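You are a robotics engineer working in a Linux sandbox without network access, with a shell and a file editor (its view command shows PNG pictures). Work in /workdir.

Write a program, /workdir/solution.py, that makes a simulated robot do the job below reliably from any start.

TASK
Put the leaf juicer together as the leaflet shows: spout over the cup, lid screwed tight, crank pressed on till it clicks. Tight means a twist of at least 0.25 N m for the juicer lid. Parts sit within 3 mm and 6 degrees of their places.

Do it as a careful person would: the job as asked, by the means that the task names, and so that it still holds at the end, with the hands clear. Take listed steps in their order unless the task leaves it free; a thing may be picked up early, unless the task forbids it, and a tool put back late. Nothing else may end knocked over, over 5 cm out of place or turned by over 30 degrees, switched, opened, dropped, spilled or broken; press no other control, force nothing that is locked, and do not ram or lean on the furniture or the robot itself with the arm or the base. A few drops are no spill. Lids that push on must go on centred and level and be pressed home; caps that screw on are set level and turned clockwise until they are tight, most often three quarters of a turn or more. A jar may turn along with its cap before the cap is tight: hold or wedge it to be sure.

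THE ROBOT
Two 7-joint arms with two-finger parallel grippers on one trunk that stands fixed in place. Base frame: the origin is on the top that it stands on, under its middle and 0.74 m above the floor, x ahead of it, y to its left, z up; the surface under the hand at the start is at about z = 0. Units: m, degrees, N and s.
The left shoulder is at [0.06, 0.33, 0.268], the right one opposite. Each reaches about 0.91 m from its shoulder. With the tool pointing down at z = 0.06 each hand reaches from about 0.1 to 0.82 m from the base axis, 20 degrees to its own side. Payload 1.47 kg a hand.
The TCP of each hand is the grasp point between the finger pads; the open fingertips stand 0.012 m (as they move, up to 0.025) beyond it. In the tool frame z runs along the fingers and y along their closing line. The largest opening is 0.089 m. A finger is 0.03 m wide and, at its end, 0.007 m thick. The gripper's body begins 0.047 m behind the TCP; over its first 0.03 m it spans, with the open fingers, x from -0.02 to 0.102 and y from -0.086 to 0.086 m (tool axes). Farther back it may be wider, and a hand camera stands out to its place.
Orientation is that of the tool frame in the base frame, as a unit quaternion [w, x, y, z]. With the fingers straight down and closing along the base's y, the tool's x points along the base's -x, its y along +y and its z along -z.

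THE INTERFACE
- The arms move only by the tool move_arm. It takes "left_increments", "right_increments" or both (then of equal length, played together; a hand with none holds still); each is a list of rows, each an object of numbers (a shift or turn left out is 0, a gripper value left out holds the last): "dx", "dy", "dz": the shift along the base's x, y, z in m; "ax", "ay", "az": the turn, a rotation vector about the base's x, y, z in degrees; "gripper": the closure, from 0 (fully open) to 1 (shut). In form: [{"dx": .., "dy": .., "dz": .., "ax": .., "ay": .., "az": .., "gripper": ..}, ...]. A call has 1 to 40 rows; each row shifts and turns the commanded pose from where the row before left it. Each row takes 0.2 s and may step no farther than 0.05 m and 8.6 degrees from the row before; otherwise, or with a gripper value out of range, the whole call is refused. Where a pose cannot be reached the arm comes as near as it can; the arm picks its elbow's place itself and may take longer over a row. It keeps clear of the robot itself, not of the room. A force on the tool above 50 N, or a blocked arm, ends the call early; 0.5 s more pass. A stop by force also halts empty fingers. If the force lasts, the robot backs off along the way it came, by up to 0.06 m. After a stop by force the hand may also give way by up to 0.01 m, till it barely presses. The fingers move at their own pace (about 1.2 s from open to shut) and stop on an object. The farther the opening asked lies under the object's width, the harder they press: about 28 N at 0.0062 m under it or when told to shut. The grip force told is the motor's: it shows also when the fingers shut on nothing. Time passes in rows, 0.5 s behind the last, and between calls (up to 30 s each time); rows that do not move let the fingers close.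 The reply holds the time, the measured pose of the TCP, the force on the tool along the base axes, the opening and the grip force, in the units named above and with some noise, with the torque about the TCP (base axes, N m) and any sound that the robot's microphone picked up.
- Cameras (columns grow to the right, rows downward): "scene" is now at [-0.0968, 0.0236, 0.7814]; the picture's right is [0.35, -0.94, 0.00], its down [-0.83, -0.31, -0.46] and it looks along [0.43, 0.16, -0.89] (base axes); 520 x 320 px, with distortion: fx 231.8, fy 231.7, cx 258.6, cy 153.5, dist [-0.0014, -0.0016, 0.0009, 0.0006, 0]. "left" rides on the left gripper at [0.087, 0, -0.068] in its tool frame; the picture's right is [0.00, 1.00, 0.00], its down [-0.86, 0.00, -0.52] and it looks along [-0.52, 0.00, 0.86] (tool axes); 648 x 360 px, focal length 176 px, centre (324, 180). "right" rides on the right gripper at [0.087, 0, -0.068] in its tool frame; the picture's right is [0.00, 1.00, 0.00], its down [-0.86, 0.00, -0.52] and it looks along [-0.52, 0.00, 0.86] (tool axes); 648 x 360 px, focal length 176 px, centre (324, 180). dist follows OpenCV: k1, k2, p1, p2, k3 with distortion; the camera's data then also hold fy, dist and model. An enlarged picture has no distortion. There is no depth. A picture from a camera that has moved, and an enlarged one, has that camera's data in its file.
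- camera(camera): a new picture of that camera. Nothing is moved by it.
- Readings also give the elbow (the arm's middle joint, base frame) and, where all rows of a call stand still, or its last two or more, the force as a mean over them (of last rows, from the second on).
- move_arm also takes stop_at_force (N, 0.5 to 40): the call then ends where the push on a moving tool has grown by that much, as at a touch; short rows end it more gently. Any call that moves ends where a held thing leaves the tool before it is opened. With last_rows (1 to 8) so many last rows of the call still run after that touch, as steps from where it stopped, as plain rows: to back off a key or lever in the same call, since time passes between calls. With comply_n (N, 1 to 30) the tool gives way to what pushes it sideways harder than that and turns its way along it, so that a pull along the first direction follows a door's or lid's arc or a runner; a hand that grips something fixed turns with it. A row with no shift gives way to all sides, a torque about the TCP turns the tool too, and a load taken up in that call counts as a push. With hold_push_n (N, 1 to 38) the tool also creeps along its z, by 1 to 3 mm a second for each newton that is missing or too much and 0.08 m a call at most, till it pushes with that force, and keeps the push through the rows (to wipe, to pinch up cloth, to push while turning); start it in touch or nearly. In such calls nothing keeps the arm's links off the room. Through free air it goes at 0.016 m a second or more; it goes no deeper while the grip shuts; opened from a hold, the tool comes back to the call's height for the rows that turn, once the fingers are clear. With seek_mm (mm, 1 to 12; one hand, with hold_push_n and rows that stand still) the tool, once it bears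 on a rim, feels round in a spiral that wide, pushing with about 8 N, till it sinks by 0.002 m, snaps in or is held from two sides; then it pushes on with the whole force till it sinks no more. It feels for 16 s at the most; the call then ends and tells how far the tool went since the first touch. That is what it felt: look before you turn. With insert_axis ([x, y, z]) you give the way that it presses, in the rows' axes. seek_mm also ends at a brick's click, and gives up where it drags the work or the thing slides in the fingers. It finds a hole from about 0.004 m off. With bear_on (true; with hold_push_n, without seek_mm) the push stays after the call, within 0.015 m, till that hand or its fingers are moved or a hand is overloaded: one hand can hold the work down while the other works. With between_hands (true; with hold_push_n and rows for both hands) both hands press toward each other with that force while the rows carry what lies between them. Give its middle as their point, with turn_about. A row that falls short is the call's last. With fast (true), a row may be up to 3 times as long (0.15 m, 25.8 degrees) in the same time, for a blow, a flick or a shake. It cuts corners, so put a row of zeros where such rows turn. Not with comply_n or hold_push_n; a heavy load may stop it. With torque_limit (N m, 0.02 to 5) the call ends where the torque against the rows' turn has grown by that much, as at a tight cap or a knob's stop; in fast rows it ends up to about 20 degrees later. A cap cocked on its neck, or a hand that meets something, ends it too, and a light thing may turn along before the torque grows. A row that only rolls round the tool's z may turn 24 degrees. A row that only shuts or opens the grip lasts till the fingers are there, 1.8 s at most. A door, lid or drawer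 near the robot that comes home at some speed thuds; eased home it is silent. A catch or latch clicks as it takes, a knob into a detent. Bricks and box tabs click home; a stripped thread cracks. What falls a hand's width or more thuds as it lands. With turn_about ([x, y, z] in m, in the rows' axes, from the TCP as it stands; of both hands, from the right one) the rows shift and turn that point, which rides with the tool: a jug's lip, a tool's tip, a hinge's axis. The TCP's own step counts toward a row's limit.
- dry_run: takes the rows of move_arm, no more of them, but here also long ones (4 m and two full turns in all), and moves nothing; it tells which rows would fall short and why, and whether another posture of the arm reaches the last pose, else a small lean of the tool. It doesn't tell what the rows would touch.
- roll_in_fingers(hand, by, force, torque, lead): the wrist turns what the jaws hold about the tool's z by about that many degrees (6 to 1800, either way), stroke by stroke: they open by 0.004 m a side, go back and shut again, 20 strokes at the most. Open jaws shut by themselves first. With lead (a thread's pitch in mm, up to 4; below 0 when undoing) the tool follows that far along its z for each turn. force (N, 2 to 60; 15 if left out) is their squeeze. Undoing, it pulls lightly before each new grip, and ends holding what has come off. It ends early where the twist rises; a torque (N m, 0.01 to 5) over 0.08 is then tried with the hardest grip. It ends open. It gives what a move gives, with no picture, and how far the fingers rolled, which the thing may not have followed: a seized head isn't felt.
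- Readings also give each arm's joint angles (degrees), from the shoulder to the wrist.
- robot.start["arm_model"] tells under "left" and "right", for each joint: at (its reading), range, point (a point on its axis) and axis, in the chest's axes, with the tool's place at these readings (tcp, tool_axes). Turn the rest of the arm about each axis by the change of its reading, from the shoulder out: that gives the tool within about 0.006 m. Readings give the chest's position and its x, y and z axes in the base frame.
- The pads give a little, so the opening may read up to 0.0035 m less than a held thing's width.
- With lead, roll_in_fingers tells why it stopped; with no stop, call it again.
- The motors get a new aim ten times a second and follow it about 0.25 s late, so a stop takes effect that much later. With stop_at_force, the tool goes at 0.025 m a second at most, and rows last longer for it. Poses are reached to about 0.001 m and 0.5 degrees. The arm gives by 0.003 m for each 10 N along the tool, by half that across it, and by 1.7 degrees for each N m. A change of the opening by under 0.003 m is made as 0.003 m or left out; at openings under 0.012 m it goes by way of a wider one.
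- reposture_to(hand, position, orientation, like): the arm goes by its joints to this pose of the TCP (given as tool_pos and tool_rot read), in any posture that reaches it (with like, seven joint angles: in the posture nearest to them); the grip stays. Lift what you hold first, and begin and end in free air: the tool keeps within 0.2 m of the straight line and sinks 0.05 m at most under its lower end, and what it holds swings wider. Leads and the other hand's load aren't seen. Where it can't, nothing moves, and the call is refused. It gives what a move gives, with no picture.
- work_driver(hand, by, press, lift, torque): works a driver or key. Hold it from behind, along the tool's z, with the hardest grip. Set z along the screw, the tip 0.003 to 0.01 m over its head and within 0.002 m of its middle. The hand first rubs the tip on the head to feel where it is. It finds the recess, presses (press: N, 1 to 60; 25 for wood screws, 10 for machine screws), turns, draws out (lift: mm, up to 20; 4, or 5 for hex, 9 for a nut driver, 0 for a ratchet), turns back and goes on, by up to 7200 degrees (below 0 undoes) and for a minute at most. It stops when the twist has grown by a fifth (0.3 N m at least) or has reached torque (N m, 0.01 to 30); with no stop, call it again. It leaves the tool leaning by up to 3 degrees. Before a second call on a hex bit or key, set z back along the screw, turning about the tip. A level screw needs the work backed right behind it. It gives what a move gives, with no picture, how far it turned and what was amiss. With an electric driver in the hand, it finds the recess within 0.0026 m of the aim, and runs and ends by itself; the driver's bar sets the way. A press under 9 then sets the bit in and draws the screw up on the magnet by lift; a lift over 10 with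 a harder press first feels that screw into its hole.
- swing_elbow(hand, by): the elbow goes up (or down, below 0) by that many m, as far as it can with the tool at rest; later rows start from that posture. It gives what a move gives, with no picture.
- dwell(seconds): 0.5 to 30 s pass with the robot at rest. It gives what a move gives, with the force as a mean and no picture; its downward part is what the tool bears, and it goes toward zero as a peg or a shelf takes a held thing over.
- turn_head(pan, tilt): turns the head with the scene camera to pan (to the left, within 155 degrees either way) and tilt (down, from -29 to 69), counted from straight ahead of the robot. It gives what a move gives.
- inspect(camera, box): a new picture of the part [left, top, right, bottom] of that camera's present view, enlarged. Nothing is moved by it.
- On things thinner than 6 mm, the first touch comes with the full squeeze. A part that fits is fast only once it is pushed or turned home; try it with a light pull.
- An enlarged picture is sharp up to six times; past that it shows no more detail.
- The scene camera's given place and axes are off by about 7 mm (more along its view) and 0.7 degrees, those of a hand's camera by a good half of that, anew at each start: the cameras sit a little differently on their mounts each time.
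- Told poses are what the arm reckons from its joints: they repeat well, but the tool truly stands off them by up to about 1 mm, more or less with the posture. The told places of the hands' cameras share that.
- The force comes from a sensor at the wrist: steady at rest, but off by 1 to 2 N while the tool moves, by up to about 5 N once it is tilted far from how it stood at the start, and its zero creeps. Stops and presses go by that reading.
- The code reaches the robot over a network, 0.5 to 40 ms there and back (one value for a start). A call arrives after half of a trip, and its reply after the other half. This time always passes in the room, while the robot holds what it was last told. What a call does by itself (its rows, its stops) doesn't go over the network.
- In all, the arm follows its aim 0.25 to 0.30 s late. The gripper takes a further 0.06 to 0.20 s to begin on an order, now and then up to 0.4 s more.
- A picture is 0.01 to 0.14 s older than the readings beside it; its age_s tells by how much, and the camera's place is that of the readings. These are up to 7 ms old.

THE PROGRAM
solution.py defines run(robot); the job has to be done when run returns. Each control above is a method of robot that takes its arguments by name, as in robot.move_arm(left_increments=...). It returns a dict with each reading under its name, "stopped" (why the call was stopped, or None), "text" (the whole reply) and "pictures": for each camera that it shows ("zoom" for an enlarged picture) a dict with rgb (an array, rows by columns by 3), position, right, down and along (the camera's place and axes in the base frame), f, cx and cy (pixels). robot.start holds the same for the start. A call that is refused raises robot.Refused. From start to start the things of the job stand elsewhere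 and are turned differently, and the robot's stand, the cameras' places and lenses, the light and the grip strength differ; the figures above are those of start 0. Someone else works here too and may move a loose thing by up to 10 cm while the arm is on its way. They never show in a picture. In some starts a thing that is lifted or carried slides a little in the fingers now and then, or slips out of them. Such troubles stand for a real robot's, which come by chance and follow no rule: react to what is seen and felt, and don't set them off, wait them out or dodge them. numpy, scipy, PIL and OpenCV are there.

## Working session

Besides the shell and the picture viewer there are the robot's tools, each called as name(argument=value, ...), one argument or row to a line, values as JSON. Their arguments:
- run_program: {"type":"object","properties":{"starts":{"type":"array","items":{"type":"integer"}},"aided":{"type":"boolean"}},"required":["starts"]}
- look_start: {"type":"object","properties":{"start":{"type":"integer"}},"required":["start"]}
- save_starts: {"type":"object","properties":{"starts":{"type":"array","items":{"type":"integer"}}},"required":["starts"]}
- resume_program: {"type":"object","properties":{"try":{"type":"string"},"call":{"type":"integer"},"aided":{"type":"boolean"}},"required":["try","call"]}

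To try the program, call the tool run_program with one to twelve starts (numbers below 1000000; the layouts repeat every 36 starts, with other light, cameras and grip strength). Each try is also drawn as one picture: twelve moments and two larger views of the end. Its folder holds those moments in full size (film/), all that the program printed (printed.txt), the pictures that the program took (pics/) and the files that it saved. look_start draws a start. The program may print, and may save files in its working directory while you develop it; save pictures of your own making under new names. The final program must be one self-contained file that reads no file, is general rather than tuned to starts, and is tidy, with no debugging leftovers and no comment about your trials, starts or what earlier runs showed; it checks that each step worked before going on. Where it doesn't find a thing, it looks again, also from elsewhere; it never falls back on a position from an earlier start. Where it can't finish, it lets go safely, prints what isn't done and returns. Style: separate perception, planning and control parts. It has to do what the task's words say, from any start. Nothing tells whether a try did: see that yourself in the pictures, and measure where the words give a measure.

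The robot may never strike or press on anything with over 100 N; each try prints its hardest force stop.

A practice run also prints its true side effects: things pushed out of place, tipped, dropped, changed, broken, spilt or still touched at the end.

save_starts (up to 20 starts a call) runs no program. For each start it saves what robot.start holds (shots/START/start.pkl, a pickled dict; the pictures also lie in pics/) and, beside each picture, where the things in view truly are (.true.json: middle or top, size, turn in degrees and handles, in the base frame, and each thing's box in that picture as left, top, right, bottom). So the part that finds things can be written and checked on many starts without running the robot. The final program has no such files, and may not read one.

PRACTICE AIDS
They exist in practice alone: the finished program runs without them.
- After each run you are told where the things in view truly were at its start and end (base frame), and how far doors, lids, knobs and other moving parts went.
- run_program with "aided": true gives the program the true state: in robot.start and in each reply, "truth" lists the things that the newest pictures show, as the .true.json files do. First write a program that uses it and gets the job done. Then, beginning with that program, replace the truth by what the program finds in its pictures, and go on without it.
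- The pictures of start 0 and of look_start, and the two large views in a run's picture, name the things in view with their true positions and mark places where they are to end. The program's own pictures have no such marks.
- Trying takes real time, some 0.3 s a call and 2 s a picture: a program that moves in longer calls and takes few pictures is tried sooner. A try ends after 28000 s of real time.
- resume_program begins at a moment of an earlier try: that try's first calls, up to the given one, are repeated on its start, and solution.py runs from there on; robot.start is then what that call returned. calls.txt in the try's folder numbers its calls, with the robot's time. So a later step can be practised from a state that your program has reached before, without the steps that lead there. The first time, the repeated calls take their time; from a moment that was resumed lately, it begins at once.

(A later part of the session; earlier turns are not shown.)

```bash
cd /workdir; cat src/10_geometry.py src/20_models.py src/22_things.py
```

```text
"""Puts the leaf juicer together with two arms.

The parts of the program, in order: geometry, models of the things and of the robot, perception,
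planning, control, and the job itself.
"""

import collections
import dataclasses
import functools
import itertools
import math

import cv2
import numpy as np
from scipy.sparse.csgraph import dijkstra
from scipy.spatial.transform import Rotation

MM = 0.001
X_AXIS, Y_AXIS, Z_AXIS = np.eye(3)
SIDES = ("left", "right")


class Trouble(Exception):
    """A step didn't work out."""


# ======================================================================================
# Geometry: poses are 4 x 4 matrices, lengths are metres, angles are degrees
# ======================================================================================

def pose(position=(0, 0, 0), rotation=None):
    result = np.eye(4)
    result[:3, 3] = position
    if rotation is not None:
        result[:3, :3] = rotation
    return result


def shift(x=0.0, y=0.0, z=0.0):
    return pose((x, y, z))


def turn(axis, angle):
    return pose(rotation=Rotation.from_rotvec(np.multiply(axis, angle), degrees=True).as_matrix())


def flat_pose(x, y, z=0.0, yaw=0.0):
    """A level pose, or an array of them if any argument is an array."""
    x, y, z, yaw = np.broadcast_arrays(x, y, z, np.radians(yaw))
    result = np.tile(np.eye(4), (*x.shape, 1, 1))
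    result[..., :3, 3] = np.stack([x, y, z], -1)
    result[..., 0, 0] = result[..., 1, 1] = np.cos(yaw)
    result[..., 1, 0], result[..., 0, 1] = np.sin(yaw), -np.sin(yaw)
    return result


def inverse(frame):
    return pose(-frame[:3, :3].T @ frame[:3, 3], frame[:3, :3].T)


def apply(frame, points):
    """Points carried by a pose, or by each of an array of poses."""
    if frame.ndim == 2:
        return np.asarray(points) @ frame[:3, :3].T + frame[:3, 3]
    return points @ frame[:, :3, :3].transpose(0, 2, 1) + frame[:, None, :3, 3]


def twist_pose(twist):
    """Pose of a small motion: three shifts, then a rotation vector in radians."""
    return pose(twist[:3], Rotation.from_rotvec(twist[3:]).as_matrix())


def twist_of(frame):
    return np.r_[frame[:3, 3], Rotation.from_matrix(frame[:3, :3]).as_rotvec()]


def yaw_of(frame):
    return np.degrees(np.arctan2(frame[..., 1, 0], frame[..., 0, 0]))


def tilt_of(frame):
    return np.degrees(np.arccos(np.clip(frame[..., 2, 2], -1, 1)))


def angle_between(first, second):
    return np.degrees(Rotation.from_matrix(first[:3, :3].T @ second[:3, :3]).magnitude())


def distance(first, second):
    return np.linalg.norm(first[:3, 3] - second[:3, 3])


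def wrap(angle):
    return (angle + 180.0) % 360.0 - 180.0


def length(vectors):
    return np.sqrt(np.einsum("...i,...i", vectors, vectors))


def unit(vectors):
    return vectors / (length(vectors)[..., None] + 1e-12)


def gaps_between(points, centres, radii):
    """How far each point lies outside each of these balls."""
    squared = length(points)[..., None] ** 2 - 2 * points @ np.swapaxes(centres, -1, -2) + length(centres)[..., None, :] ** 2
    return np.sqrt(abs(squared)) - radii


def grid(*axes):
    """All combinations of the values on these axes, one row each."""
    return np.stack(np.meshgrid(*axes, indexing="ij"), -1).reshape(-1, len(axes))


class Lathe:
    """A solid of revolution about a line along z, from its (radius, z) profile in mm.

    The profile runs up the outside first. Only the corners listed in `creases` show as edges.
    """

    def __init__(self, profile, paint=None, at=(0, 0), creases=None):
        self.profile, self.paint = np.array(profile, float) * MM, paint
        self.origin = np.array([*at, 0.0]) * MM
        chosen = range(len(profile)) if creases is None else creases
        self.circles = sorted({tuple(self.profile[i]) for i in chosen if self.profile[i, 0] > 0})

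    def edges(self, eye, spacing):
        """Points, tangents and outward nudges along the creases and the outline seen from eye."""
        found = []
        for radius, z in self.circles:
            phi = np.linspace(0, 2 * np.pi, int(2 * np.pi * radius / spacing) + 4, endpoint=False)
            radial = np.c_[np.cos(phi), np.sin(phi), 0 * phi]
            found.append((radius * radial + z * Z_AXIS, np.c_[-radial[:, 1], radial[:, 0], 0 * phi], 0 * radial))
        eye = eye - self.origin
        for (r0, z0), (r1, z1) in zip(self.profile, self.profile[1:]):
            if z1 - z0 < 2 * MM:
                continue
            cosine = (r0 + (r1 - r0) / (z1 - z0) * (eye[2] - z0)) / (np.hypot(*eye[:2]) + 1e-9)
            if abs(cosine) >= 1:
                continue
            count = int((z1 - z0) / spacing) + 1
            share = (np.arange(count)[:, None] + 0.5) / count
            for side in (-1, 1):
                phi = np.arctan2(eye[1], eye[0]) + side * np.arccos(cosine)
                radial = np.array([np.cos(phi), np.sin(phi), 0])
                foot, along = r0 * radial + z0 * Z_AXIS, (r1 - r0) * radial + (z1 - z0) * Z_AXIS
                found.append((foot + share * along, np.tile(unit(along), (count, 1)),
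                              np.tile(0.2 * MM * radial, (count, 1))))
        return [(points + self.origin, tangents, nudges) for points, tangents, nudges in found]

    def first_hit(self, starts, rays, beyond):
        """How far each unit ray runs until it meets the surface, farther than `beyond`."""
        starts = starts - self.origin
        nearest = np.full(len(rays), np.inf)
        aa = (rays[:, :2] ** 2).sum(1)
        ab = (rays[:, :2] * starts[:, :2]).sum(1)
        bb = (starts[:, :2] ** 2).sum(1)
        with np.errstate(divide="ignore", invalid="ignore"):
            for (r0, z0), (r1, z1) in zip(self.profile, self.profile[1:]):
                if abs(z1 - z0) < 1e-7:
                    t = (z0 - starts[:, 2]) / rays[:, 2]
                    squared = aa * t * t + 2 * ab * t + bb
                    hits = [(t, (squared >= min(r0, r1) ** 2) & (squared <= max(r0, r1) ** 2))]
                else:
                    slope = (r1 - r0) / (z1 - z0)
                    width, growth = r0 + slope * (starts[:, 2] - z0), slope * rays[:, 2]
                    a, b = aa - growth ** 2, ab - width * growth
                    root = np.sqrt(b * b - a * (bb - width ** 2))
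                    hits = [(t, abs(starts[:, 2] + t * rays[:, 2] - (z0 + z1) / 2) <= abs(z1 - z0) / 2)
                            for t in ((-b - root) / a, (-b + root) / a)]
                for t, inside in hits:
                    nearest = np.where(inside & (t > beyond) & (t < nearest), t, nearest)
        return nearest

    def gap(self, points):
        """How far points lie outside the cylinder round this solid; below zero inside it."""
        (_, low), (radius, high) = self.profile.min(0), self.profile.max(0)
        aside = length(points[:, :2] - self.origin[:2]) - radius
        above = abs(points[:, 2] - (low + high) / 2) - (high - low) / 2
        return np.hypot(np.maximum(aside, 0), np.maximum(above, 0)) + np.minimum(np.maximum(aside, above), 0)

    def skin(self, spacing):
        points = []
        for (r0, z0), (r1, z1) in zip(self.profile, self.profile[1:]):
            for share in np.linspace(0, 1, int(np.hypot(r1 - r0, z1 - z0) / spacing) + 2):
                radius, z = r0 + share * (r1 - r0), z0 + share * (z1 - z0)
                phi = np.linspace(0, 2 * np.pi, 4 * int(np.pi / 2 * radius / spacing + 1), endpoint=False)
                points.append(np.c_[radius * np.cos(phi), radius * np.sin(phi), z + 0 * phi])
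        return np.unique(np.round(np.vstack(points) + self.origin, 6), axis=0)


class Block:
    """A box from its x, y and z spans in mm. Its edges along the axes in `creases` show."""

    def __init__(self, x, y, z, paint=None, creases=""):
        self.low, self.high = np.sort(np.array([x, y, z], float)).T * MM
        self.paint, self.creases = paint, creases

    def edges(self, eye, spacing):
        lines = [[corner, np.where(np.arange(3) == axis, self.high, corner)]
                 for axis in map("xyz".index, self.creases)
                 for corner in grid(*zip(self.low, self.high)) if corner[axis] == self.low[axis]]
        return Lines(*np.divide(lines, MM)).edges(eye, spacing)

    def first_hit(self, starts, rays, beyond):
        with np.errstate(divide="ignore", invalid="ignore"):
            low, high = (self.low - starts) / rays, (self.high - starts) / rays
            enter, leave = np.minimum(low, high).max(1), np.maximum(low, high).min(1)
        return np.where((leave > enter) & (leave > beyond), np.maximum(enter, beyond), np.inf)

    def gap(self, points):
        outside = np.maximum(self.low - points, points - self.high)
        return length(np.maximum(outside, 0)) + np.minimum(np.maximum.reduce(list(outside.T)), 0)

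    def skin(self, spacing):
        points = grid(*[np.linspace(a, b, int((b - a) / spacing) + 2) for a, b in zip(self.low, self.high)])
        return points[((points == self.low) | (points == self.high)).any(1)]


class Balls:
    """Spheres, from their centres and radii in metres."""

    def __init__(self, centres, radii):
        self.centres, self.radii = centres, radii

    def first_hit(self, starts, rays, beyond):
        along = rays @ self.centres.T - (rays * starts).sum(1, keepdims=True)
        squared = (starts ** 2).sum(1, keepdims=True) - 2 * starts @ self.centres.T + (self.centres ** 2).sum(1)
        inside = along ** 2 - squared + self.radii ** 2
        return np.where((inside > 0) & (along > beyond), along - np.sqrt(abs(inside)), np.inf).min(1)

    def gap(self, points):
        return gaps_between(points, self.centres, self.radii).min(1)

    def skin(self, spacing):
        return np.vstack([self.centres + self.radii[:, None] * way for way in np.r_[np.eye(3), -np.eye(3)]])


class Lines:
    """Straight edges that belong to no solid of their own, as runs of corners in mm."""

    def __init__(self, *runs):
        self.ends = [(np.multiply(a, MM), np.multiply(b, MM)) for run in runs for a, b in zip(run, run[1:])]

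    def edges(self, eye, spacing):
        found = []
        for start, end in self.ends:
            count = int(np.linalg.norm(end - start) / spacing) + 1
            points = start + (np.arange(count)[:, None] + 0.5) / count * (end - start)
            found.append((points, np.tile(unit(end - start), (count, 1)), 0 * points))
        return found

    def skin(self, spacing):
        return np.vstack(self.ends)


class Shape:
    """Solids that move as one. A clear shape hides nothing, not even its own far edges."""

    def __init__(self, *solids, lines=None, clear=False):
        self.solids, self.clear = solids, clear
        self.drawn = solids + ((lines,) if lines else ())

    def first_hit(self, frame, starts, rays, beyond=0.0):
        """For each solid, how far the rays run until they meet it."""
        starts, rays = apply(inverse(frame), starts), rays @ frame[:3, :3]
        starts = np.broadcast_to(starts, rays.shape)
        return np.array([solid.first_hit(starts, rays, beyond) for solid in self.solids])

    def gap(self, frame, points):
        """How far points lie outside the placed shape; far off, it is somewhat less than that."""
        local = apply(inverse(frame), np.reshape(points, (-1, 3)))
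        gaps = length(local - self.middle) - self.radius
        near = gaps < 0.15
        if near.any():
            gaps[near] = functools.reduce(np.minimum, [solid.gap(local[near]) for solid in self.solids])
        return gaps.reshape(np.shape(points)[:-1])

    def visible_edges(self, eye, spacing):
        """Edge points and their tangents that the shape doesn't hide from an eye in its own frame."""
        pieces = [piece for solid in self.drawn for piece in solid.edges(eye, spacing)]
        points, tangents, nudges = map(np.vstack, zip(*pieces))
        if self.clear:
            return points, tangents
        starts = points + nudges
        seen = np.isinf(self.first_hit(np.eye(4), starts, unit(eye - starts), 0.3 * MM)).all(0)
        return points[seen], tangents[seen]

    def sketch(self, eye, count):
        """A small picture of the shape from an eye in its own frame.

        For each cell: a point, which is on the shape if that shows there, its paint, and how many cells away it shows.
        """
        across = unit(np.cross(self.middle - eye, [0.01, 0.02, 1]))
        upward = unit(np.cross(across, self.middle - eye))
        points = self.middle + grid(*[np.linspace(-1.25, 1.25, count) * self.radius] * 2) @ [across, upward]
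        rays = unit(points - eye)
        hits = self.first_hit(np.eye(4), eye, rays)
        met = np.isfinite(hits).any(0)
        points[met] = eye + rays[met] * hits.min(0)[met, None]
        away = cv2.distanceTransform((~met).reshape(count, count).astype(np.uint8), cv2.DIST_L2, 3).ravel()
        return points, np.array([solid.paint for solid in self.solids])[hits.argmin(0)], away

    def skin(self):
        return np.vstack([solid.skin(14 * MM) for solid in self.solids or self.drawn])

    def middle(self):
        return (self.skin.min(0) + self.skin.max(0)) / 2

    def radius(self):
        return np.linalg.norm(self.skin - self.middle, axis=1).max() * 1.03


# ======================================================================================
# Models: the robot's body, the furniture and the juicer's parts (sizes in mm)
# ======================================================================================

WIDEST = 0.0888
TOOL_DOWN = turn(Y_AXIS, 180)
CAMERA_MOUNT = shift(0.087, 0, -0.068) @ turn(Y_AXIS, -31.13) @ turn(Z_AXIS, 90)
ARM_FOOT = Shape(Lathe([(0, 0), (64, 0), (64, 14), (0, 14)]), Lathe([(0, 14), (50, 14), (50, 320), (0, 320)]),
                 Block((-105, 0), (-25, 25), (10, 60)))
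MAST = Shape(Lathe([(0, 0), (50, 0), (50, 88), (0, 88)]), Block((-110, 73), (-26, 26), (88, 107)),
             Balls(np.linspace((0, 0, 0.11), (-0.14, 0, 0.66), 30), np.full(30, 0.02)))

# Rods that fill out the right arm when it stands straight up: link, both ends measured from the
# shoulder, radius. The left arm is its mirror image.
ARM_RODS = (
    (2, (0, 82, 0), (0, 82, 50), 52),
    (2, (0, 70, 80), (0, 0, 130), 50),
    (2, (0, 0, 130), (0, 0, 190), 48),
    (3, (0, 0, 190), (52, -20, 293), 50),
    (4, (52, 55, 293), (-25, 50, 380), 48),
    (4, (-25, 30, 400), (-25, 0, 450), 46),
    (5, (-25, 0, 450), (-25, 0, 540), 44),
    (5, (-25, 30, 570), (-25, 50, 636), 40),
    (6, (-25, -15, 636), (-101, 0, 636), 42),
    (6, (-101, 0, 610), (-101, 0, 690), 42),
    (7, (-101, 0, 715), (-101, 0, 730), 47),
)


def fingertip(opening):
    """How far the fingertips stand beyond the tool's centre point at this opening."""
    return np.sqrt(0.055 ** 2 - (opening / 2 - 0.0089) ** 2) - 0.03004


@functools.cache
def gripper(opening_mm):
    """The hand with its camera, in the tool's frame."""
    half, tip = opening_mm / 2, fingertip(opening_mm * MM) / MM
    fingers = [Block((-width, width), (side * inner, side * outer), span) for side in (1, -1)
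               for width, inner, outer, span in ((16, half, half + 7, (tip - 41, tip)),
                                                 (9.5, half + 7, half + 14, (tip - 42, tip - 9)),
                                                 (16, half + 3, half + 22, (tip - 62, tip - 36)),
                                                 (8, half + 15, 60 + 0.64 * half, (-88, tip - 52)))]
    return Shape(*fingers, Block((-28, 28), (-53, 53), (-100, -46)), Block((-38, 38), (-50, 50), (-150, -100)),
                 Block((-59, -30), (-17, 17), (-119, -82)), Block((35, 80), (-6, 6), (-126, -85)),
                 Block((74, 111), (-15, 15), (-99, -63)))


def hand_balls(opening):
    """Centres and radii of balls that wrap the hand, in the tool's frame."""
    half, tip = opening / MM / 2, fingertip(opening) / MM
    pairs = [(0, half + 6, tip - 15, 22), (0, half + 14, tip - 46, 26), (0, 0.64 * half + 36, -62, 30), (0, 22, -80, 42)]
    balls = np.array([(x, side * y, z, radius) for x, y, z, radius in pairs for side in (1, -1)]
                     + [(0, 0, -125, 54), (92, 0, -81, 29), (58, 0, -105, 26), (-44, 0, -100, 26)]) * MM
    return balls[:, :3], balls[:, 3]


def finger_outline(opening):
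    """The fingers' edges that the hand's own camera sees against the background."""
    tip, runs = fingertip(opening) / MM, []
    for side in (1, -1):
        for run in ([(16.7, 7.05, -4), (16.7, 7.05, -9)], [(9.4, 13.75, -16), (9.4, 13.75, -34)],
                    [(13, 3.5, 1.3), (13, 6.5, 1.3)], [(9, 0, -2.2), (-9, 0, -2.2)],
                    [(-13.9, 0.15, -7), (-13.9, 0.15, -34)]):
            runs.append([(x, side * (opening / MM / 2 + y), tip + z) for x, y, z in run])
    return Shape(lines=Lines(*runs), clear=True)


def square(half, z):
    return [(half, half, z), (-half, half, z), (-half, -half, z), (half, -half, z), (half, half, z)]


BASE = Shape(
    Block((-60, 116), (-50, 50), (2.2, 9), "pine", "xy"), Block((-57, 113), (-47, 47), (0, 12), "pine"),
    Block((-27, 27), (-27, 27), (12, 78), "pine"),
    *[Block(x, y, (78, 90), "pine") for side in ((19, 27), (-19, -27)) for x, y in ((side, (-27, 27)), ((-27, 27), side))],
    Lathe([(30.8, 12), (30.8, 15.6), (27.05, 15.6), (27.05, 12)], "pine", at=(66.7, 0)),
    *[Lathe([(4.5, 12), (2.9, 14.8), (0, 14.8)], "steel", at=(x, y), creases=[1]) for x in (-48, 104) for y in (-38, 38)],
    lines=Lines(square(27, 90), square(19, 90), square(19, 78), square(27, 12),
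                *[[(x, y, 12), (x, y, 90)] for x in (-27, 27) for y in (-27, 27)]))
CUP = Shape(Lathe([(0, 0), (26, 0), (26, 52), (24.2, 52), (24.6, 2.4), (0, 2.4)], "glass"), clear=True)
SIEVE = Shape(Lathe([(0, 0), (20.2, 0), (22.2, 2.8), (22.2, 3.2), (0, 3.2)], "steel", creases=[1, 2]),
              Lathe([(22.2, 3.2), (22.2, 14), (26.75, 14), (26.75, 24), (23.6, 24), (19.5, 20), (19.5, 3.2)], "orange",
                    creases=range(1, 7)))
BOWL = Shape(Lathe([(0, 13.5), (26, 13.5), (26, 70), (23.75, 70), (22.5, 68.7), (22.5, 18.4), (0, 18.4)], "white"),
             Block((-17.85, 17.85), (-17.85, 17.85), (0, 13.5), "white", "xyz"),
             Block((24, 58.2), (-7, 7), (14.5, 16.5), "white"),
             *[Block((24, 58.2), y, (14.5, 25.7), "white", "xy") for y in ((5.2, 7), (-5.2, -7))])
BASKET = Shape(Lathe([(0, 0), (19.8, 0), (21.8, 2), (21.8, 50.5), (21.8, 61), (20.25, 61)], "steel"),
               Lathe([(20.25, 61), (19, 59.7), (19, 2.7), (0, 2.7)], "dim", creases=[1, 2]))
RING = Shape(Lathe([(26, 0), (26, 9.8), (22.75, 9.8), (22.75, 0), (26, 0)], "red"))
AUGER = Shape(Lathe([(0, 0), (15, 0), (17.6, 2.1), (17.6, 50), (13.6, 50), (13.6, 55.4), (0, 55.4)], "brown",
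                    creases=[1, 2, 5]),
              Lathe([(6, 55.4), (6, 103.1), (4.2, 105), (0, 105)], "steel"))
LID = Shape(Lathe([(26.7, 22.5), (26.7, 0), (30.2, 0), (30.2, 25.5), (7, 25.5), (7, 22.5), (26.7, 22.5)], "lime"),
            Lathe([(9.2, 25.5), (9.2, 42.8), (7.4, 42.8), (7.4, 25.5)], "lime", at=(-19.2, 0), creases=[0, 1, 2]))
CRANK = Shape(Lathe([(6.6, 15), (6.6, 0), (11, 0), (11, 19), (9.5, 20.6), (0, 20.6)], "steel", creases=[1, 2, 3, 4]),
              Block((8, 57), (-7.4, 7.4), (0.2, 5.8), "steel", "x"),
              Lathe([(0, 0), (11, 0), (11, 7.3), (0, 7.3)], "steel", at=(65, 0)),
              Lathe([(8.2, 7.3), (11, 12.9), (11, 39.2), (8, 42.2), (0, 42.2)], "black", at=(65, 0)))

# The table's frame lies in the middle of its top, with y toward the wall behind it.
TABLE_HALF = np.array([0.70, 0.43])
TABLE = Shape(lines=Lines([(700, 430, 0), (-700, 430, 0), (-700, -430, 0), (700, -430, 0), (700, 430, 0)]), clear=True)
WALLS = Shape(Block((-1500, 1500), (430, 900), (-100, 1500)), Block((980, 1500), (-1500, 900), (-100, 1500)))
LEAFLET = Shape(Block((-210, 210), (0, 3), (0, 300), "paper", "xz"), Block((75, 195), (-1, 0), (12, 85), "pine", "xz"),
                Block((-195, -115), (-1, 0), (200, 240), "pine"),
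                Block((-210, 210), (3, 165), (90, 140)), Block((-210, 210), (3, 90), (45, 225)))


@dataclasses.dataclass(frozen=True)
class Grip:
    """A way to hold a part, in mm and degrees."""

    width: float
    point: tuple           # where the fingers aim, in the part's frame
    pitch: float = 0       # angle of the fingers to the part's -z
    roll: float = 0        # turn of the hand about the fingers
    past: float = 0        # how far the fingertips go beyond the point
    aside: float = 0       # how far the hand stands off the point along its closing line
    spare: float = 16      # how much wider the fingers come on
    bearings: tuple = tuple(range(0, 360, 15))

    def hold(self, bearing):
        """The tool's pose in the part's frame."""
        return (pose(np.multiply(self.point, MM)) @ turn(Z_AXIS, bearing) @ turn(Y_AXIS, self.pitch) @ TOOL_DOWN
                @ turn(Z_AXIS, self.roll) @ shift(0, self.aside * MM, self.past * MM - fingertip(self.width * MM)))


LEANING = (25, -25)                            # pitches that reach a standing part nearer or farther
ACROSS = (65, -65, 90, -90, 115, -115)         # pitches for a lying part; the first also stands it up


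def grips(width, point, pitches, **options):
    return tuple(Grip(width, point, pitch, **options) for pitch in pitches)


@dataclasses.dataclass(eq=False)
class Thing:
    name: str
    shape: Shape
    rests: tuple = ((0, 0),)   # tilt and roll of each way it can lie on the table
    usual: int = 1             # how many of the first rests are usual ones
    plain: bool = False        # whether it looks the same all round its z
    keyed: bool = False        # whether it fits only when turned like the base
    grips: tuple = ()          # those from which it can be fitted
    other_grips: tuple = ()    # those that only serve to put it elsewhere or to turn it over
    seat: tuple = (0, 0)       # x and z in the base's frame at which it comes to rest when put in
    guides: tuple = ()         # the things that it slides over or into, with the z at which it meets each

    def rest_poses(self):
        tipped = [turn(X_AXIS, tilt) @ turn(Z_AXIS, roll) for tilt, roll in self.rests]
        return [shift(z=-apply(frame, self.shape.skin)[:, 2].min()) @ frame for frame in tipped]

    @property
    def seat_pose(self):
        return shift(self.seat[0] * MM, 0, self.seat[1] * MM)


ANY_WAY_UP = ((0, 0), (90, 0), (180, 0))
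leaflet = Thing("leaflet", LEAFLET, rests=((-27.8, 0),))
base = Thing("base", BASE)
cup = Thing("cup", CUP, ANY_WAY_UP, plain=True, seat=(66.7, 12), guides=((base, 15.6),),
            grips=(Grip(52, (0, 0, 30)),),
            other_grips=grips(52, (0, 0, 30), LEANING) + grips(52, (0, 0, 28), ACROSS, past=8))
sieve = Thing("sieve", SIEVE, ((0, 0), (180, 0)), plain=True, seat=(66.7, 50), guides=((base, 64),),
              grips=(Grip(53.5, (0, 0, 15)),), other_grips=grips(53.5, (0, 0, 12), LEANING))
bowl = Thing("bowl", BOWL, ((0, 0), (90, -20), (90, 200), (180, 0)), keyed=True, seat=(0, 78), guides=((base, 90),),
             grips=(Grip(52, (0, 0, 46), bearings=tuple(range(90, 271, 15))),),
             other_grips=grips(52, (0, 0, 46), (0, *LEANING)) + grips(52, (0, 0, 49), ACROSS, past=7)
             + grips(52, (0, 0, 34), [-115], past=7))
basket = Thing("basket", BASKET, ANY_WAY_UP, plain=True, seat=(0, 97), guides=((bowl, 148),),
               grips=(Grip(43.6, (0, 0, 52)),),
               other_grips=grips(43.6, (0, 0, 42), LEANING) + grips(43.6, (0, 0, 32), ACROSS, past=8))
ring = Thing("seal ring", RING, plain=True, seat=(0, 148), guides=((basket, 158),),
             grips=tuple(Grip(8.5, (0, 0, 5.5), aside=aside, spare=10.5) for aside in (21.5, -21.5)),
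             other_grips=tuple(Grip(8.5, (0, 0, 4.8), pitch, aside=aside, spare=10.5)
                               for pitch in (10, -10) for aside in (21.5, -21.5)))
auger = Thing("auger", AUGER, ((0, 0), (90, 0)), plain=True, seat=(0, 99.5), guides=((basket, 158),),
              grips=(Grip(12, (0, 0, 76)),),
              other_grips=grips(12, (0, 0, 76), LEANING) + grips(35.2, (0, 0, 32), ACROSS, past=5))
lid = Thing("lid", LID, seat=(0, 144), guides=((auger, 205), (ring, 158), (bowl, 148)),
            grips=(Grip(60.4, (0, 0, 9)),), other_grips=grips(60.4, (0, 0, 10), LEANING))
crank = Thing("crank", CRANK, ((90, 0), (-90, 0), (0, 0)), usual=2, keyed=True, seat=(0, 191.5), guides=((auger, 205),),
              grips=(Grip(22, (0, 0, 4), bearings=(0, 180)),),
              other_grips=(Grip(22, (65, 0, 22)), *grips(22, (65, 0, 26), ACROSS, past=3, bearings=(90, 270)),
                           *[Grip(width, point, 90, roll, past=2, bearings=(65, 90, 115, 245, 270, 295))
                             for width, point in ((20.6, (0, 0, 10.3)), (42.2, (65, 0, 21.1))) for roll in (90, -90)]))
PARTS = (cup, sieve, bowl, basket, ring, auger, lid, crank)
SEARCH_ORDER = (lid, sieve, ring, auger, bowl, cup, basket, crank)   # those that could pass for others come last
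```

```bash
cd /workdir; cat src/25_arm.py src/27_world.py src/30_views.py
```

```text
class Arm:
    """One arm's chain of joints. Postures are rows of seven angles in radians."""

    def __init__(self, model, chest):
        points = apply(chest, model["point"])
        self.axes = unit(np.array(model["axis"])) @ chest[:3, :3].T
        self.home = chest @ pose(model["tcp"], Rotation.from_matrix(np.transpose(model["tool_axes"])).as_matrix())
        for joint, angle in enumerate(model["at"]):
            undo = pose(points[joint]) @ turn(self.axes[joint], -angle) @ pose(-points[joint])
            points[joint:], self.home = apply(undo, points[joint:]), undo @ self.home
            self.axes[joint:] = self.axes[joint:] @ undo[:3, :3].T
        self.points, self.shoulder = points, points[1]
        self.foot = shift(*self.shoulder[:2])
        self.handed, self.outward = np.sign(self.axes[0, 2]), np.sign(self.shoulder[1])
        self.limits = np.radians(model["range"]).T
        self.skews = np.cross(np.eye(3), self.axes[:, None])
        balls = [(link, self.shoulder + np.multiply(place, (MM, self.handed * MM, MM)), radius * MM)
                 for link, start, end, radius in ARM_RODS
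                 for place in np.linspace(start, end, int(np.linalg.norm(np.subtract(end, start)) / 40) + 2)]
        self.ball_links, self.ball_centres, self.ball_radii = map(np.array, zip(*balls))

    def links(self, postures):
        """How each link has moved from where it is when the arm stands straight up."""
        moved = np.tile(np.eye(4), (len(postures), 8, 1, 1))
        angles = postures[:, :, None, None]
        spins = np.eye(3) + np.sin(angles) * self.skews + (1 - np.cos(angles)) * (self.skews @ self.skews)
        moved[:, 1:, :3, :3] = spins
        moved[:, 1:, :3, 3] = self.points - (spins @ self.points[..., None])[..., 0]
        for joint in range(1, 7):
            moved[:, joint + 1] = moved[:, joint] @ moved[:, joint + 1]
        return moved

    def tools(self, postures):
        return self.links(postures)[:, 7] @ self.home

    def balls(self, postures, in_hand=np.empty((0, 3))):
        """Where the centres of the balls that fill the arm are, followed by some points of the tool's frame."""
        moved = self.links(postures)
        return np.concatenate([*(apply(moved[:, link], self.ball_centres[self.ball_links == link]) for link in range(2, 8)),
                               apply(moved[:, 7] @ self.home, in_hand)], 1)

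    def solve(self, targets, postures, rounds=8, locked=()):
        """Postures that put the tool on the targets with the least turning, and whether each does."""
        for _ in range(rounds):
            moved = self.links(postures)
            tools, spins = moved[:, 7] @ self.home, moved[:, :7, :3, :3]
            axes = (spins @ self.axes[..., None])[..., 0]
            levers = tools[:, None, :3, 3] - moved[:, :7, :3, 3] - (spins @ self.points[..., None])[..., 0]
            effects = np.concatenate([np.cross(axes, levers), 0.3 * axes], 2)
            effects[:, list(locked)] = 0
            twists = Rotation.from_matrix(targets[:, :3, :3] @ tools[:, :3, :3].transpose(0, 2, 1)).as_rotvec()
            errors = np.c_[targets[:, :3, 3] - tools[:, :3, 3], 0.3 * twists]
            damped = effects.transpose(0, 2, 1) @ effects + 1e-4 * np.eye(6)
            steps = (effects @ np.linalg.solve(damped, errors[..., None]))[..., 0]
            postures = postures + steps / np.maximum(1, abs(steps).max(1, keepdims=True) / 0.5)
        return postures, np.linalg.norm(errors, axis=1) < 0.5 * MM

    def postures(self, targets, swivel):
        """Elbow-up postures for the targets, with the upper arm rolled by this angle."""
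        away = targets[:, :3, 3] - 0.25 * targets[:, :3, 2] - self.shoulder
        seeds = np.tile(np.radians([0, 0, swivel, 110, 0, 70, 0]), (len(targets), 1))
        seeds[:, 0] = self.handed * np.arctan2(away[:, 1], away[:, 0]) - 0.7 * seeds[:, 2]
        roll = self.tools(seeds)[:, :3, :3].transpose(0, 2, 1) @ targets[:, :3, :3]
        seeds[:, 6] = np.sign(self.axes[6] @ self.home[:3, 2]) * np.arctan2(roll[:, 1, 0] - roll[:, 0, 1],
                                                                             roll[:, 0, 0] + roll[:, 1, 1])
        postures, solved = self.solve(targets, seeds, 16, locked=[2])
        return np.radians(wrap(np.degrees(postures))), solved

    def past_mast(self, postures):
        """Whether the hand has swung inward as far as the mast, or farther."""
        x, y = (self.tools(postures)[:, :2, 3] - self.shoulder[:2]).T
        return np.degrees(np.arctan2(self.outward * y, x)) < -95

    def slack(self, postures):
        """How many degrees the nearest joint stop is away."""
        return np.degrees(np.minimum(postures - self.limits[0], self.limits[1] - postures)).min(-1)


class World:
    """What is known so far of the robot and of the things round it."""

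    def __init__(self, start):
        chest = pose(start["chest position"], np.transpose(start["chest axes"]))
        self.arms = {side: Arm(start["arm_model"][side], chest) for side in SIDES}
        self.postures, self.tools, self.openings = {}, {}, {}
        self.table = None
        self.places = {}    # poses of the things that stand somewhere
        self.fitted = []    # the parts that are in the juicer
        self.loads = {}     # for a hand that holds a part: the part and its pose in the tool's frame
        self.read(start)

    def read(self, reply):
        for side in SIDES:
            rotation = Rotation.from_quat(np.roll(reply[f"{side}_tool_rot"], -1)).as_matrix()
            self.tools[side] = pose(reply[f"{side}_tool_pos"], rotation)
            self.postures[side] = np.radians(reply[f"{side}_joint angles"])
            self.openings[side] = reply[f"{side}_opening"]

    def load_pose(self, side):
        return self.tools[side] @ self.loads[side][1]

    def things(self, without=()):
        """The placed shapes of what stands on the table or is held."""
        held = [(part, self.load_pose(side)) for side, (part, _) in self.loads.items()]
        return [(thing.shape, frame) for thing, frame in [*self.places.items(), *held] if thing not in without]

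    def stands(self):
        """The placed shapes of those parts of the robot that never move."""
        return [(MAST, np.eye(4))] + [(ARM_FOOT, arm.foot) for arm in self.arms.values()]

    def body(self, side):
        """The placed shapes of an arm and its hand."""
        arm = self.arms[side]
        return [(Shape(Balls(arm.balls(self.postures[side][None])[0], arm.ball_radii)), np.eye(4)),
                (gripper(round(self.openings[side] / MM)), self.tools[side])]

    def robot_shapes(self):
        return self.stands() + self.body("left") + self.body("right")

    def on_table(self, points, margin):
        return (abs(apply(inverse(self.table), points)[:, :2]) < TABLE_HALF - margin).all(1)

    def table_points(self, spacing, margin, z=0.0):
        spans = [np.arange(margin - half, half - margin, spacing) for half in TABLE_HALF]
        return apply(self.table, grid(*spans, [z]))


def room_at(points, solids):
    """How far points lie from the nearest of these placed shapes."""
    return np.min([shape.gap(frame, points) for shape, frame in solids], axis=0)


# ======================================================================================
# Perception: pictures and views
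# ======================================================================================

# Redness, blueness and lightness of each paint beside the table's, and how much they vary.
TABLE_PAINT = ((0, 0, -0.05), (0.014, 0.018, 0.35))
PAINTS = {
    "white": ((-0.042, 0.092, -0.2), (0.017, 0.032, 0.5)),
    "paper": ((-0.04, 0.09, 0.15), (0.025, 0.03, 0.3)),
    "steel": ((-0.035, 0.09, -0.25), (0.027, 0.042, 0.4)),
    "dim": ((-0.072, 0.19, -0.85), (0.025, 0.055, 0.5)),
    "black": ((-0.052, 0.17, -1.1), (0.035, 0.065, 0.35)),
    "glass": ((-0.09, 0.078, -0.05), (0.024, 0.027, 0.22)),
    "tile": ((-0.14, 0.06, -0.1), (0.025, 0.03, 0.35)),
    "brown": ((0.15, 0.05, -1.1), (0.065, 0.06, 0.4)),
    "red": ((0.8, 0.06, -0.75), (0.3, 0.07, 0.45)),
    "orange": ((0.51, -0.5, -0.6), (0.11, 0.22, 0.4)),
    "lime": ((-0.48, -0.59, -0.5), (0.11, 0.17, 0.45)),
    "pine": ((-0.48, -0.05, -0.8), (0.12, 0.07, 0.45)),
}


class Lens:
    """What is learnt about a camera: how it truly sits, and the colour that the table has in it."""

    def __init__(self):
        self.correction = np.eye(4)
        self.table_tint = None


class Picture:
    """A camera's picture, and the maps of colours and edges that are drawn from it."""

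    def __init__(self, shot, lens):
        self.lens, self.rgb = lens, np.asarray(shot["rgb"], np.float32)
        self.size = np.array(self.rgb.shape[1::-1])
        self.focal, self.centre = shot["f"], np.array([shot["cx"], shot["cy"]]) - 0.5
        self.tones = cv2.GaussianBlur(np.log(self.rgb + 25), (0, 0), 0.8)
        self.grains = {}

    def shows(self, pixels, margin=2):
        off = abs(pixels - (self.size - 1) / 2) - ((self.size - 1) / 2 - margin)
        return np.maximum(off[..., 0], off[..., 1]) < 0

    def read(self, image, pixels, *layer):
        """Values of a map of this picture, which may be coarser than the picture."""
        row, column = (np.clip((pixels[..., axis] + 0.5) * (count / self.size[axis]), 0, count - 1).astype(int)
                       for axis, count in zip((1, 0), image.shape))
        return image[(row, column, *layer)]

    def tints(self):
        """Redness, blueness and lightness, such that a shadow changes only the last."""
        red, green, blue = cv2.split(cv2.GaussianBlur(np.log(self.rgb + 6), (0, 0), 0.8))
        light = (red + green + blue) / 3
        return np.dstack([red - green, blue - green - 0.07 * light, light])

    def density(self, paint):
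        """How likely each pixel's colour is for a paint."""
        centre, spread = np.float32(paint)
        scaled = cv2.transform(self.tints, np.c_[np.eye(3), -centre - self.lens.table_tint] / spread[:, None])
        return cv2.pow(cv2.transform(scaled * scaled, np.array([[1, 1, 1, 6]]) / 6), -4) / spread.prod()

    def table_odds(self):
        """From -1 to 1, whether the table's top is what the picture shows around each pixel."""
        return np.clip(4 * cv2.blur(1 / (1 + 300 / self.density(TABLE_PAINT)), (7, 7)) - 2.6, -1, 1)

    def paint_odds(self):
        """From -1 to 1, whether each pixel shows a paint rather than the table or anything else."""
        table = self.density(TABLE_PAINT)
        return cv2.merge([2 / (1 + (table + 0.04 / math.prod(paint[1])) / self.density(paint)) - 1
                          for paint in PAINTS.values()])

    def grain(self, blur):
        """Edge directions as doubled angles: of length near 1 on a clear edge, near 0 on a plain area."""
        if blur and blur not in self.grains:
            self.grains[blur] = cv2.GaussianBlur(self.grain(0), (0, 0), blur)
        elif blur not in self.grains:
            dx, dy = (cv2.Sobel(self.tones, cv2.CV_32F, *order, scale=0.125) for order in ((1, 0), (0, 1)))
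            xx, xy, yy = (cv2.GaussianBlur((a * b).sum(2), (0, 0), 0.7) for a, b in ((dx, dx), (dx, dy), (dy, dy)))
            floor = max(4 * float(np.quantile(xx + yy, 0.25)), 1e-4)
            self.grains[0] = np.dstack([xx - yy, 2 * xy]) / (xx + yy + floor)[..., None]
        return self.grains[blur]

    def edge_support(self, pixels, normals, blur=0):
        """How well the picture's edges agree with these, from -1 to 1."""
        grain, nx, ny = self.read(self.grain(blur), pixels), normals[..., 0], normals[..., 1]
        return grain[..., 0] * (nx * nx - ny * ny) + grain[..., 1] * 2 * nx * ny

    def nearest_edges(self, pixels, normals, reach):
        """Offsets along the normals to the best edge within reach (in pixels), and how clear each is."""
        offsets = np.arange(-reach - 1.5, reach + 1.6, 0.5)
        tangents = np.c_[normals[:, 1], -normals[:, 0]]
        profile = 0
        for aside in (-2, 0, 2):
            spots = ((pixels + aside * tangents)[:, None] + offsets[:, None] * normals[:, None]).astype(np.float32)
            profile = profile + cv2.remap(self.tones, spots, None, cv2.INTER_CUBIC, borderMode=cv2.BORDER_REPLICATE) / 3
        slope = np.linalg.norm(profile[:, 2:] - profile[:, :-2], axis=2)
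        before, here, after = slope[:, :-2], slope[:, 1:-1], slope[:, 2:]
        clarity = here ** 2 / (here ** 2 + 0.02 ** 2)
        merit = ((here >= before) & (here > after)) * clarity * here ** 0.25 / (1 + (offsets[2:-2] / reach) ** 2)
        rows, best = np.arange(len(pixels)), merit.argmax(1)
        a, b, c = before[rows, best], here[rows, best], after[rows, best]
        offset = offsets[2:-2][best] + np.clip(0.25 * (c - a) / np.maximum(2 * b - a - c, 1e-6), -0.25, 0.25)
        aligned = np.clip(1 + self.edge_support(pixels + offset[:, None] * normals, normals), 0, 1)
        return offset, clarity[rows, best] * (merit[rows, best] > 0) * aligned


class View:
    """A picture with its camera's pose, and with the placed shapes that are known to cover parts of it."""

    def __init__(self, picture, frame, screens=()):
        self.picture, self.frame, self.screens = picture, frame, list(screens)
        self.eye, self.into_camera = frame[:3, 3], inverse(frame)

    def behind(self, screens):
        return View(self.picture, self.frame, self.screens + screens)

    def project(self, points):
        local = apply(self.into_camera, points)
        return local[..., :2] / np.maximum(local[..., 2:], 1e-3) * self.picture.focal + self.picture.centre

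    def pixel_size(self, points):
        return np.maximum(apply(self.into_camera, points)[..., 2], 0.02) / self.picture.focal

    def normals(self, points, tangents):
        """Pixels of edge points, and the directions across the edges there."""
        pixels = self.project(points)
        along = unit(self.project(points + 0.1 * MM * tangents) - pixels)
        return pixels, np.stack([-along[..., 1], along[..., 0]], -1)

    def uncovered(self):
        """A coarse map of where no screen covers the picture."""
        columns, rows = self.picture.size // 3
        pixels = (grid(range(rows), range(columns))[:, ::-1] + 0.5) * self.picture.size / (columns, rows) - 0.5
        rays = unit(np.c_[(pixels - self.picture.centre) / self.picture.focal, np.ones(len(pixels))])
        free = np.isinf(range_to(self.screens, self.eye, rays @ self.frame[:3, :3].T))
        return cv2.erode(free.reshape(rows, columns).astype(np.uint8), np.ones((3, 3))) > 0

    def sees(self, pixels):
        return self.picture.shows(pixels) & self.picture.read(self.uncovered, pixels)

    def sample(self, image, points, *layer):
        """Values of a map of the picture at these points; 0 where they can't be seen."""
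        pixels = self.project(points)
        return self.picture.read(image, pixels, *layer) * self.sees(pixels)

    def edges_of(self, shape, frame):
        """Points and tangents along the edges of a placed shape that are in view, and which share these are."""
        spacing = max(4 * self.pixel_size(apply(frame, shape.middle)), shape.radius / 40)
        points, tangents = shape.visible_edges(apply(inverse(frame), self.eye), spacing)
        points, tangents = apply(frame, points), tangents @ frame[:3, :3].T
        seen = (self.picture.shows(self.project(points), 4)
                & (range_to(self.screens, self.eye, unit(points - self.eye)) > np.linalg.norm(points - self.eye, axis=1)))
        return points[seen], tangents[seen], seen.sum() / max(len(seen), 1)

    def paint_blob(self, paints, points, radius):
        """By how much some paints are commoner within a radius of these points than just beyond it."""
        size = self.picture.size
        sums = cv2.integral(np.clip(self.picture.paint_odds[..., paints].max(2), 0, 1)
                            * cv2.resize(self.uncovered.astype(np.float32), tuple(map(int, size))))
        pixels, half = self.project(points), radius / self.pixel_size(points)[:, None]

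        def total(reach):
            (left, top), (right, bottom) = (np.clip(pixels + way * reach, 0, size).astype(int).T for way in (-1, 1))
            return sums[bottom, right] - sums[bottom, left] - sums[top, right] + sums[top, left]

        return (total(half) - (total(3 * half) - total(2 * half)) / 5) / (2 * half[:, 0]) ** 2


def range_to(solids, eye, rays):
    """How far rays from an eye run before they meet one of these placed shapes, its own housing apart."""
    nearest = np.full(len(rays), np.inf)
    for shape, frame in solids:
        centre = apply(frame, shape.middle) - eye
        spare = centre @ centre - shape.radius ** 2
        near = rays @ centre > (np.sqrt(spare) if spare > 0 else -np.inf)
        if near.any():
            hits = shape.first_hit(frame, eye, rays[near])
            nearest[near] = np.minimum(nearest[near], np.where(hits > 0.03, hits, np.inf).min(0))
    return nearest
```

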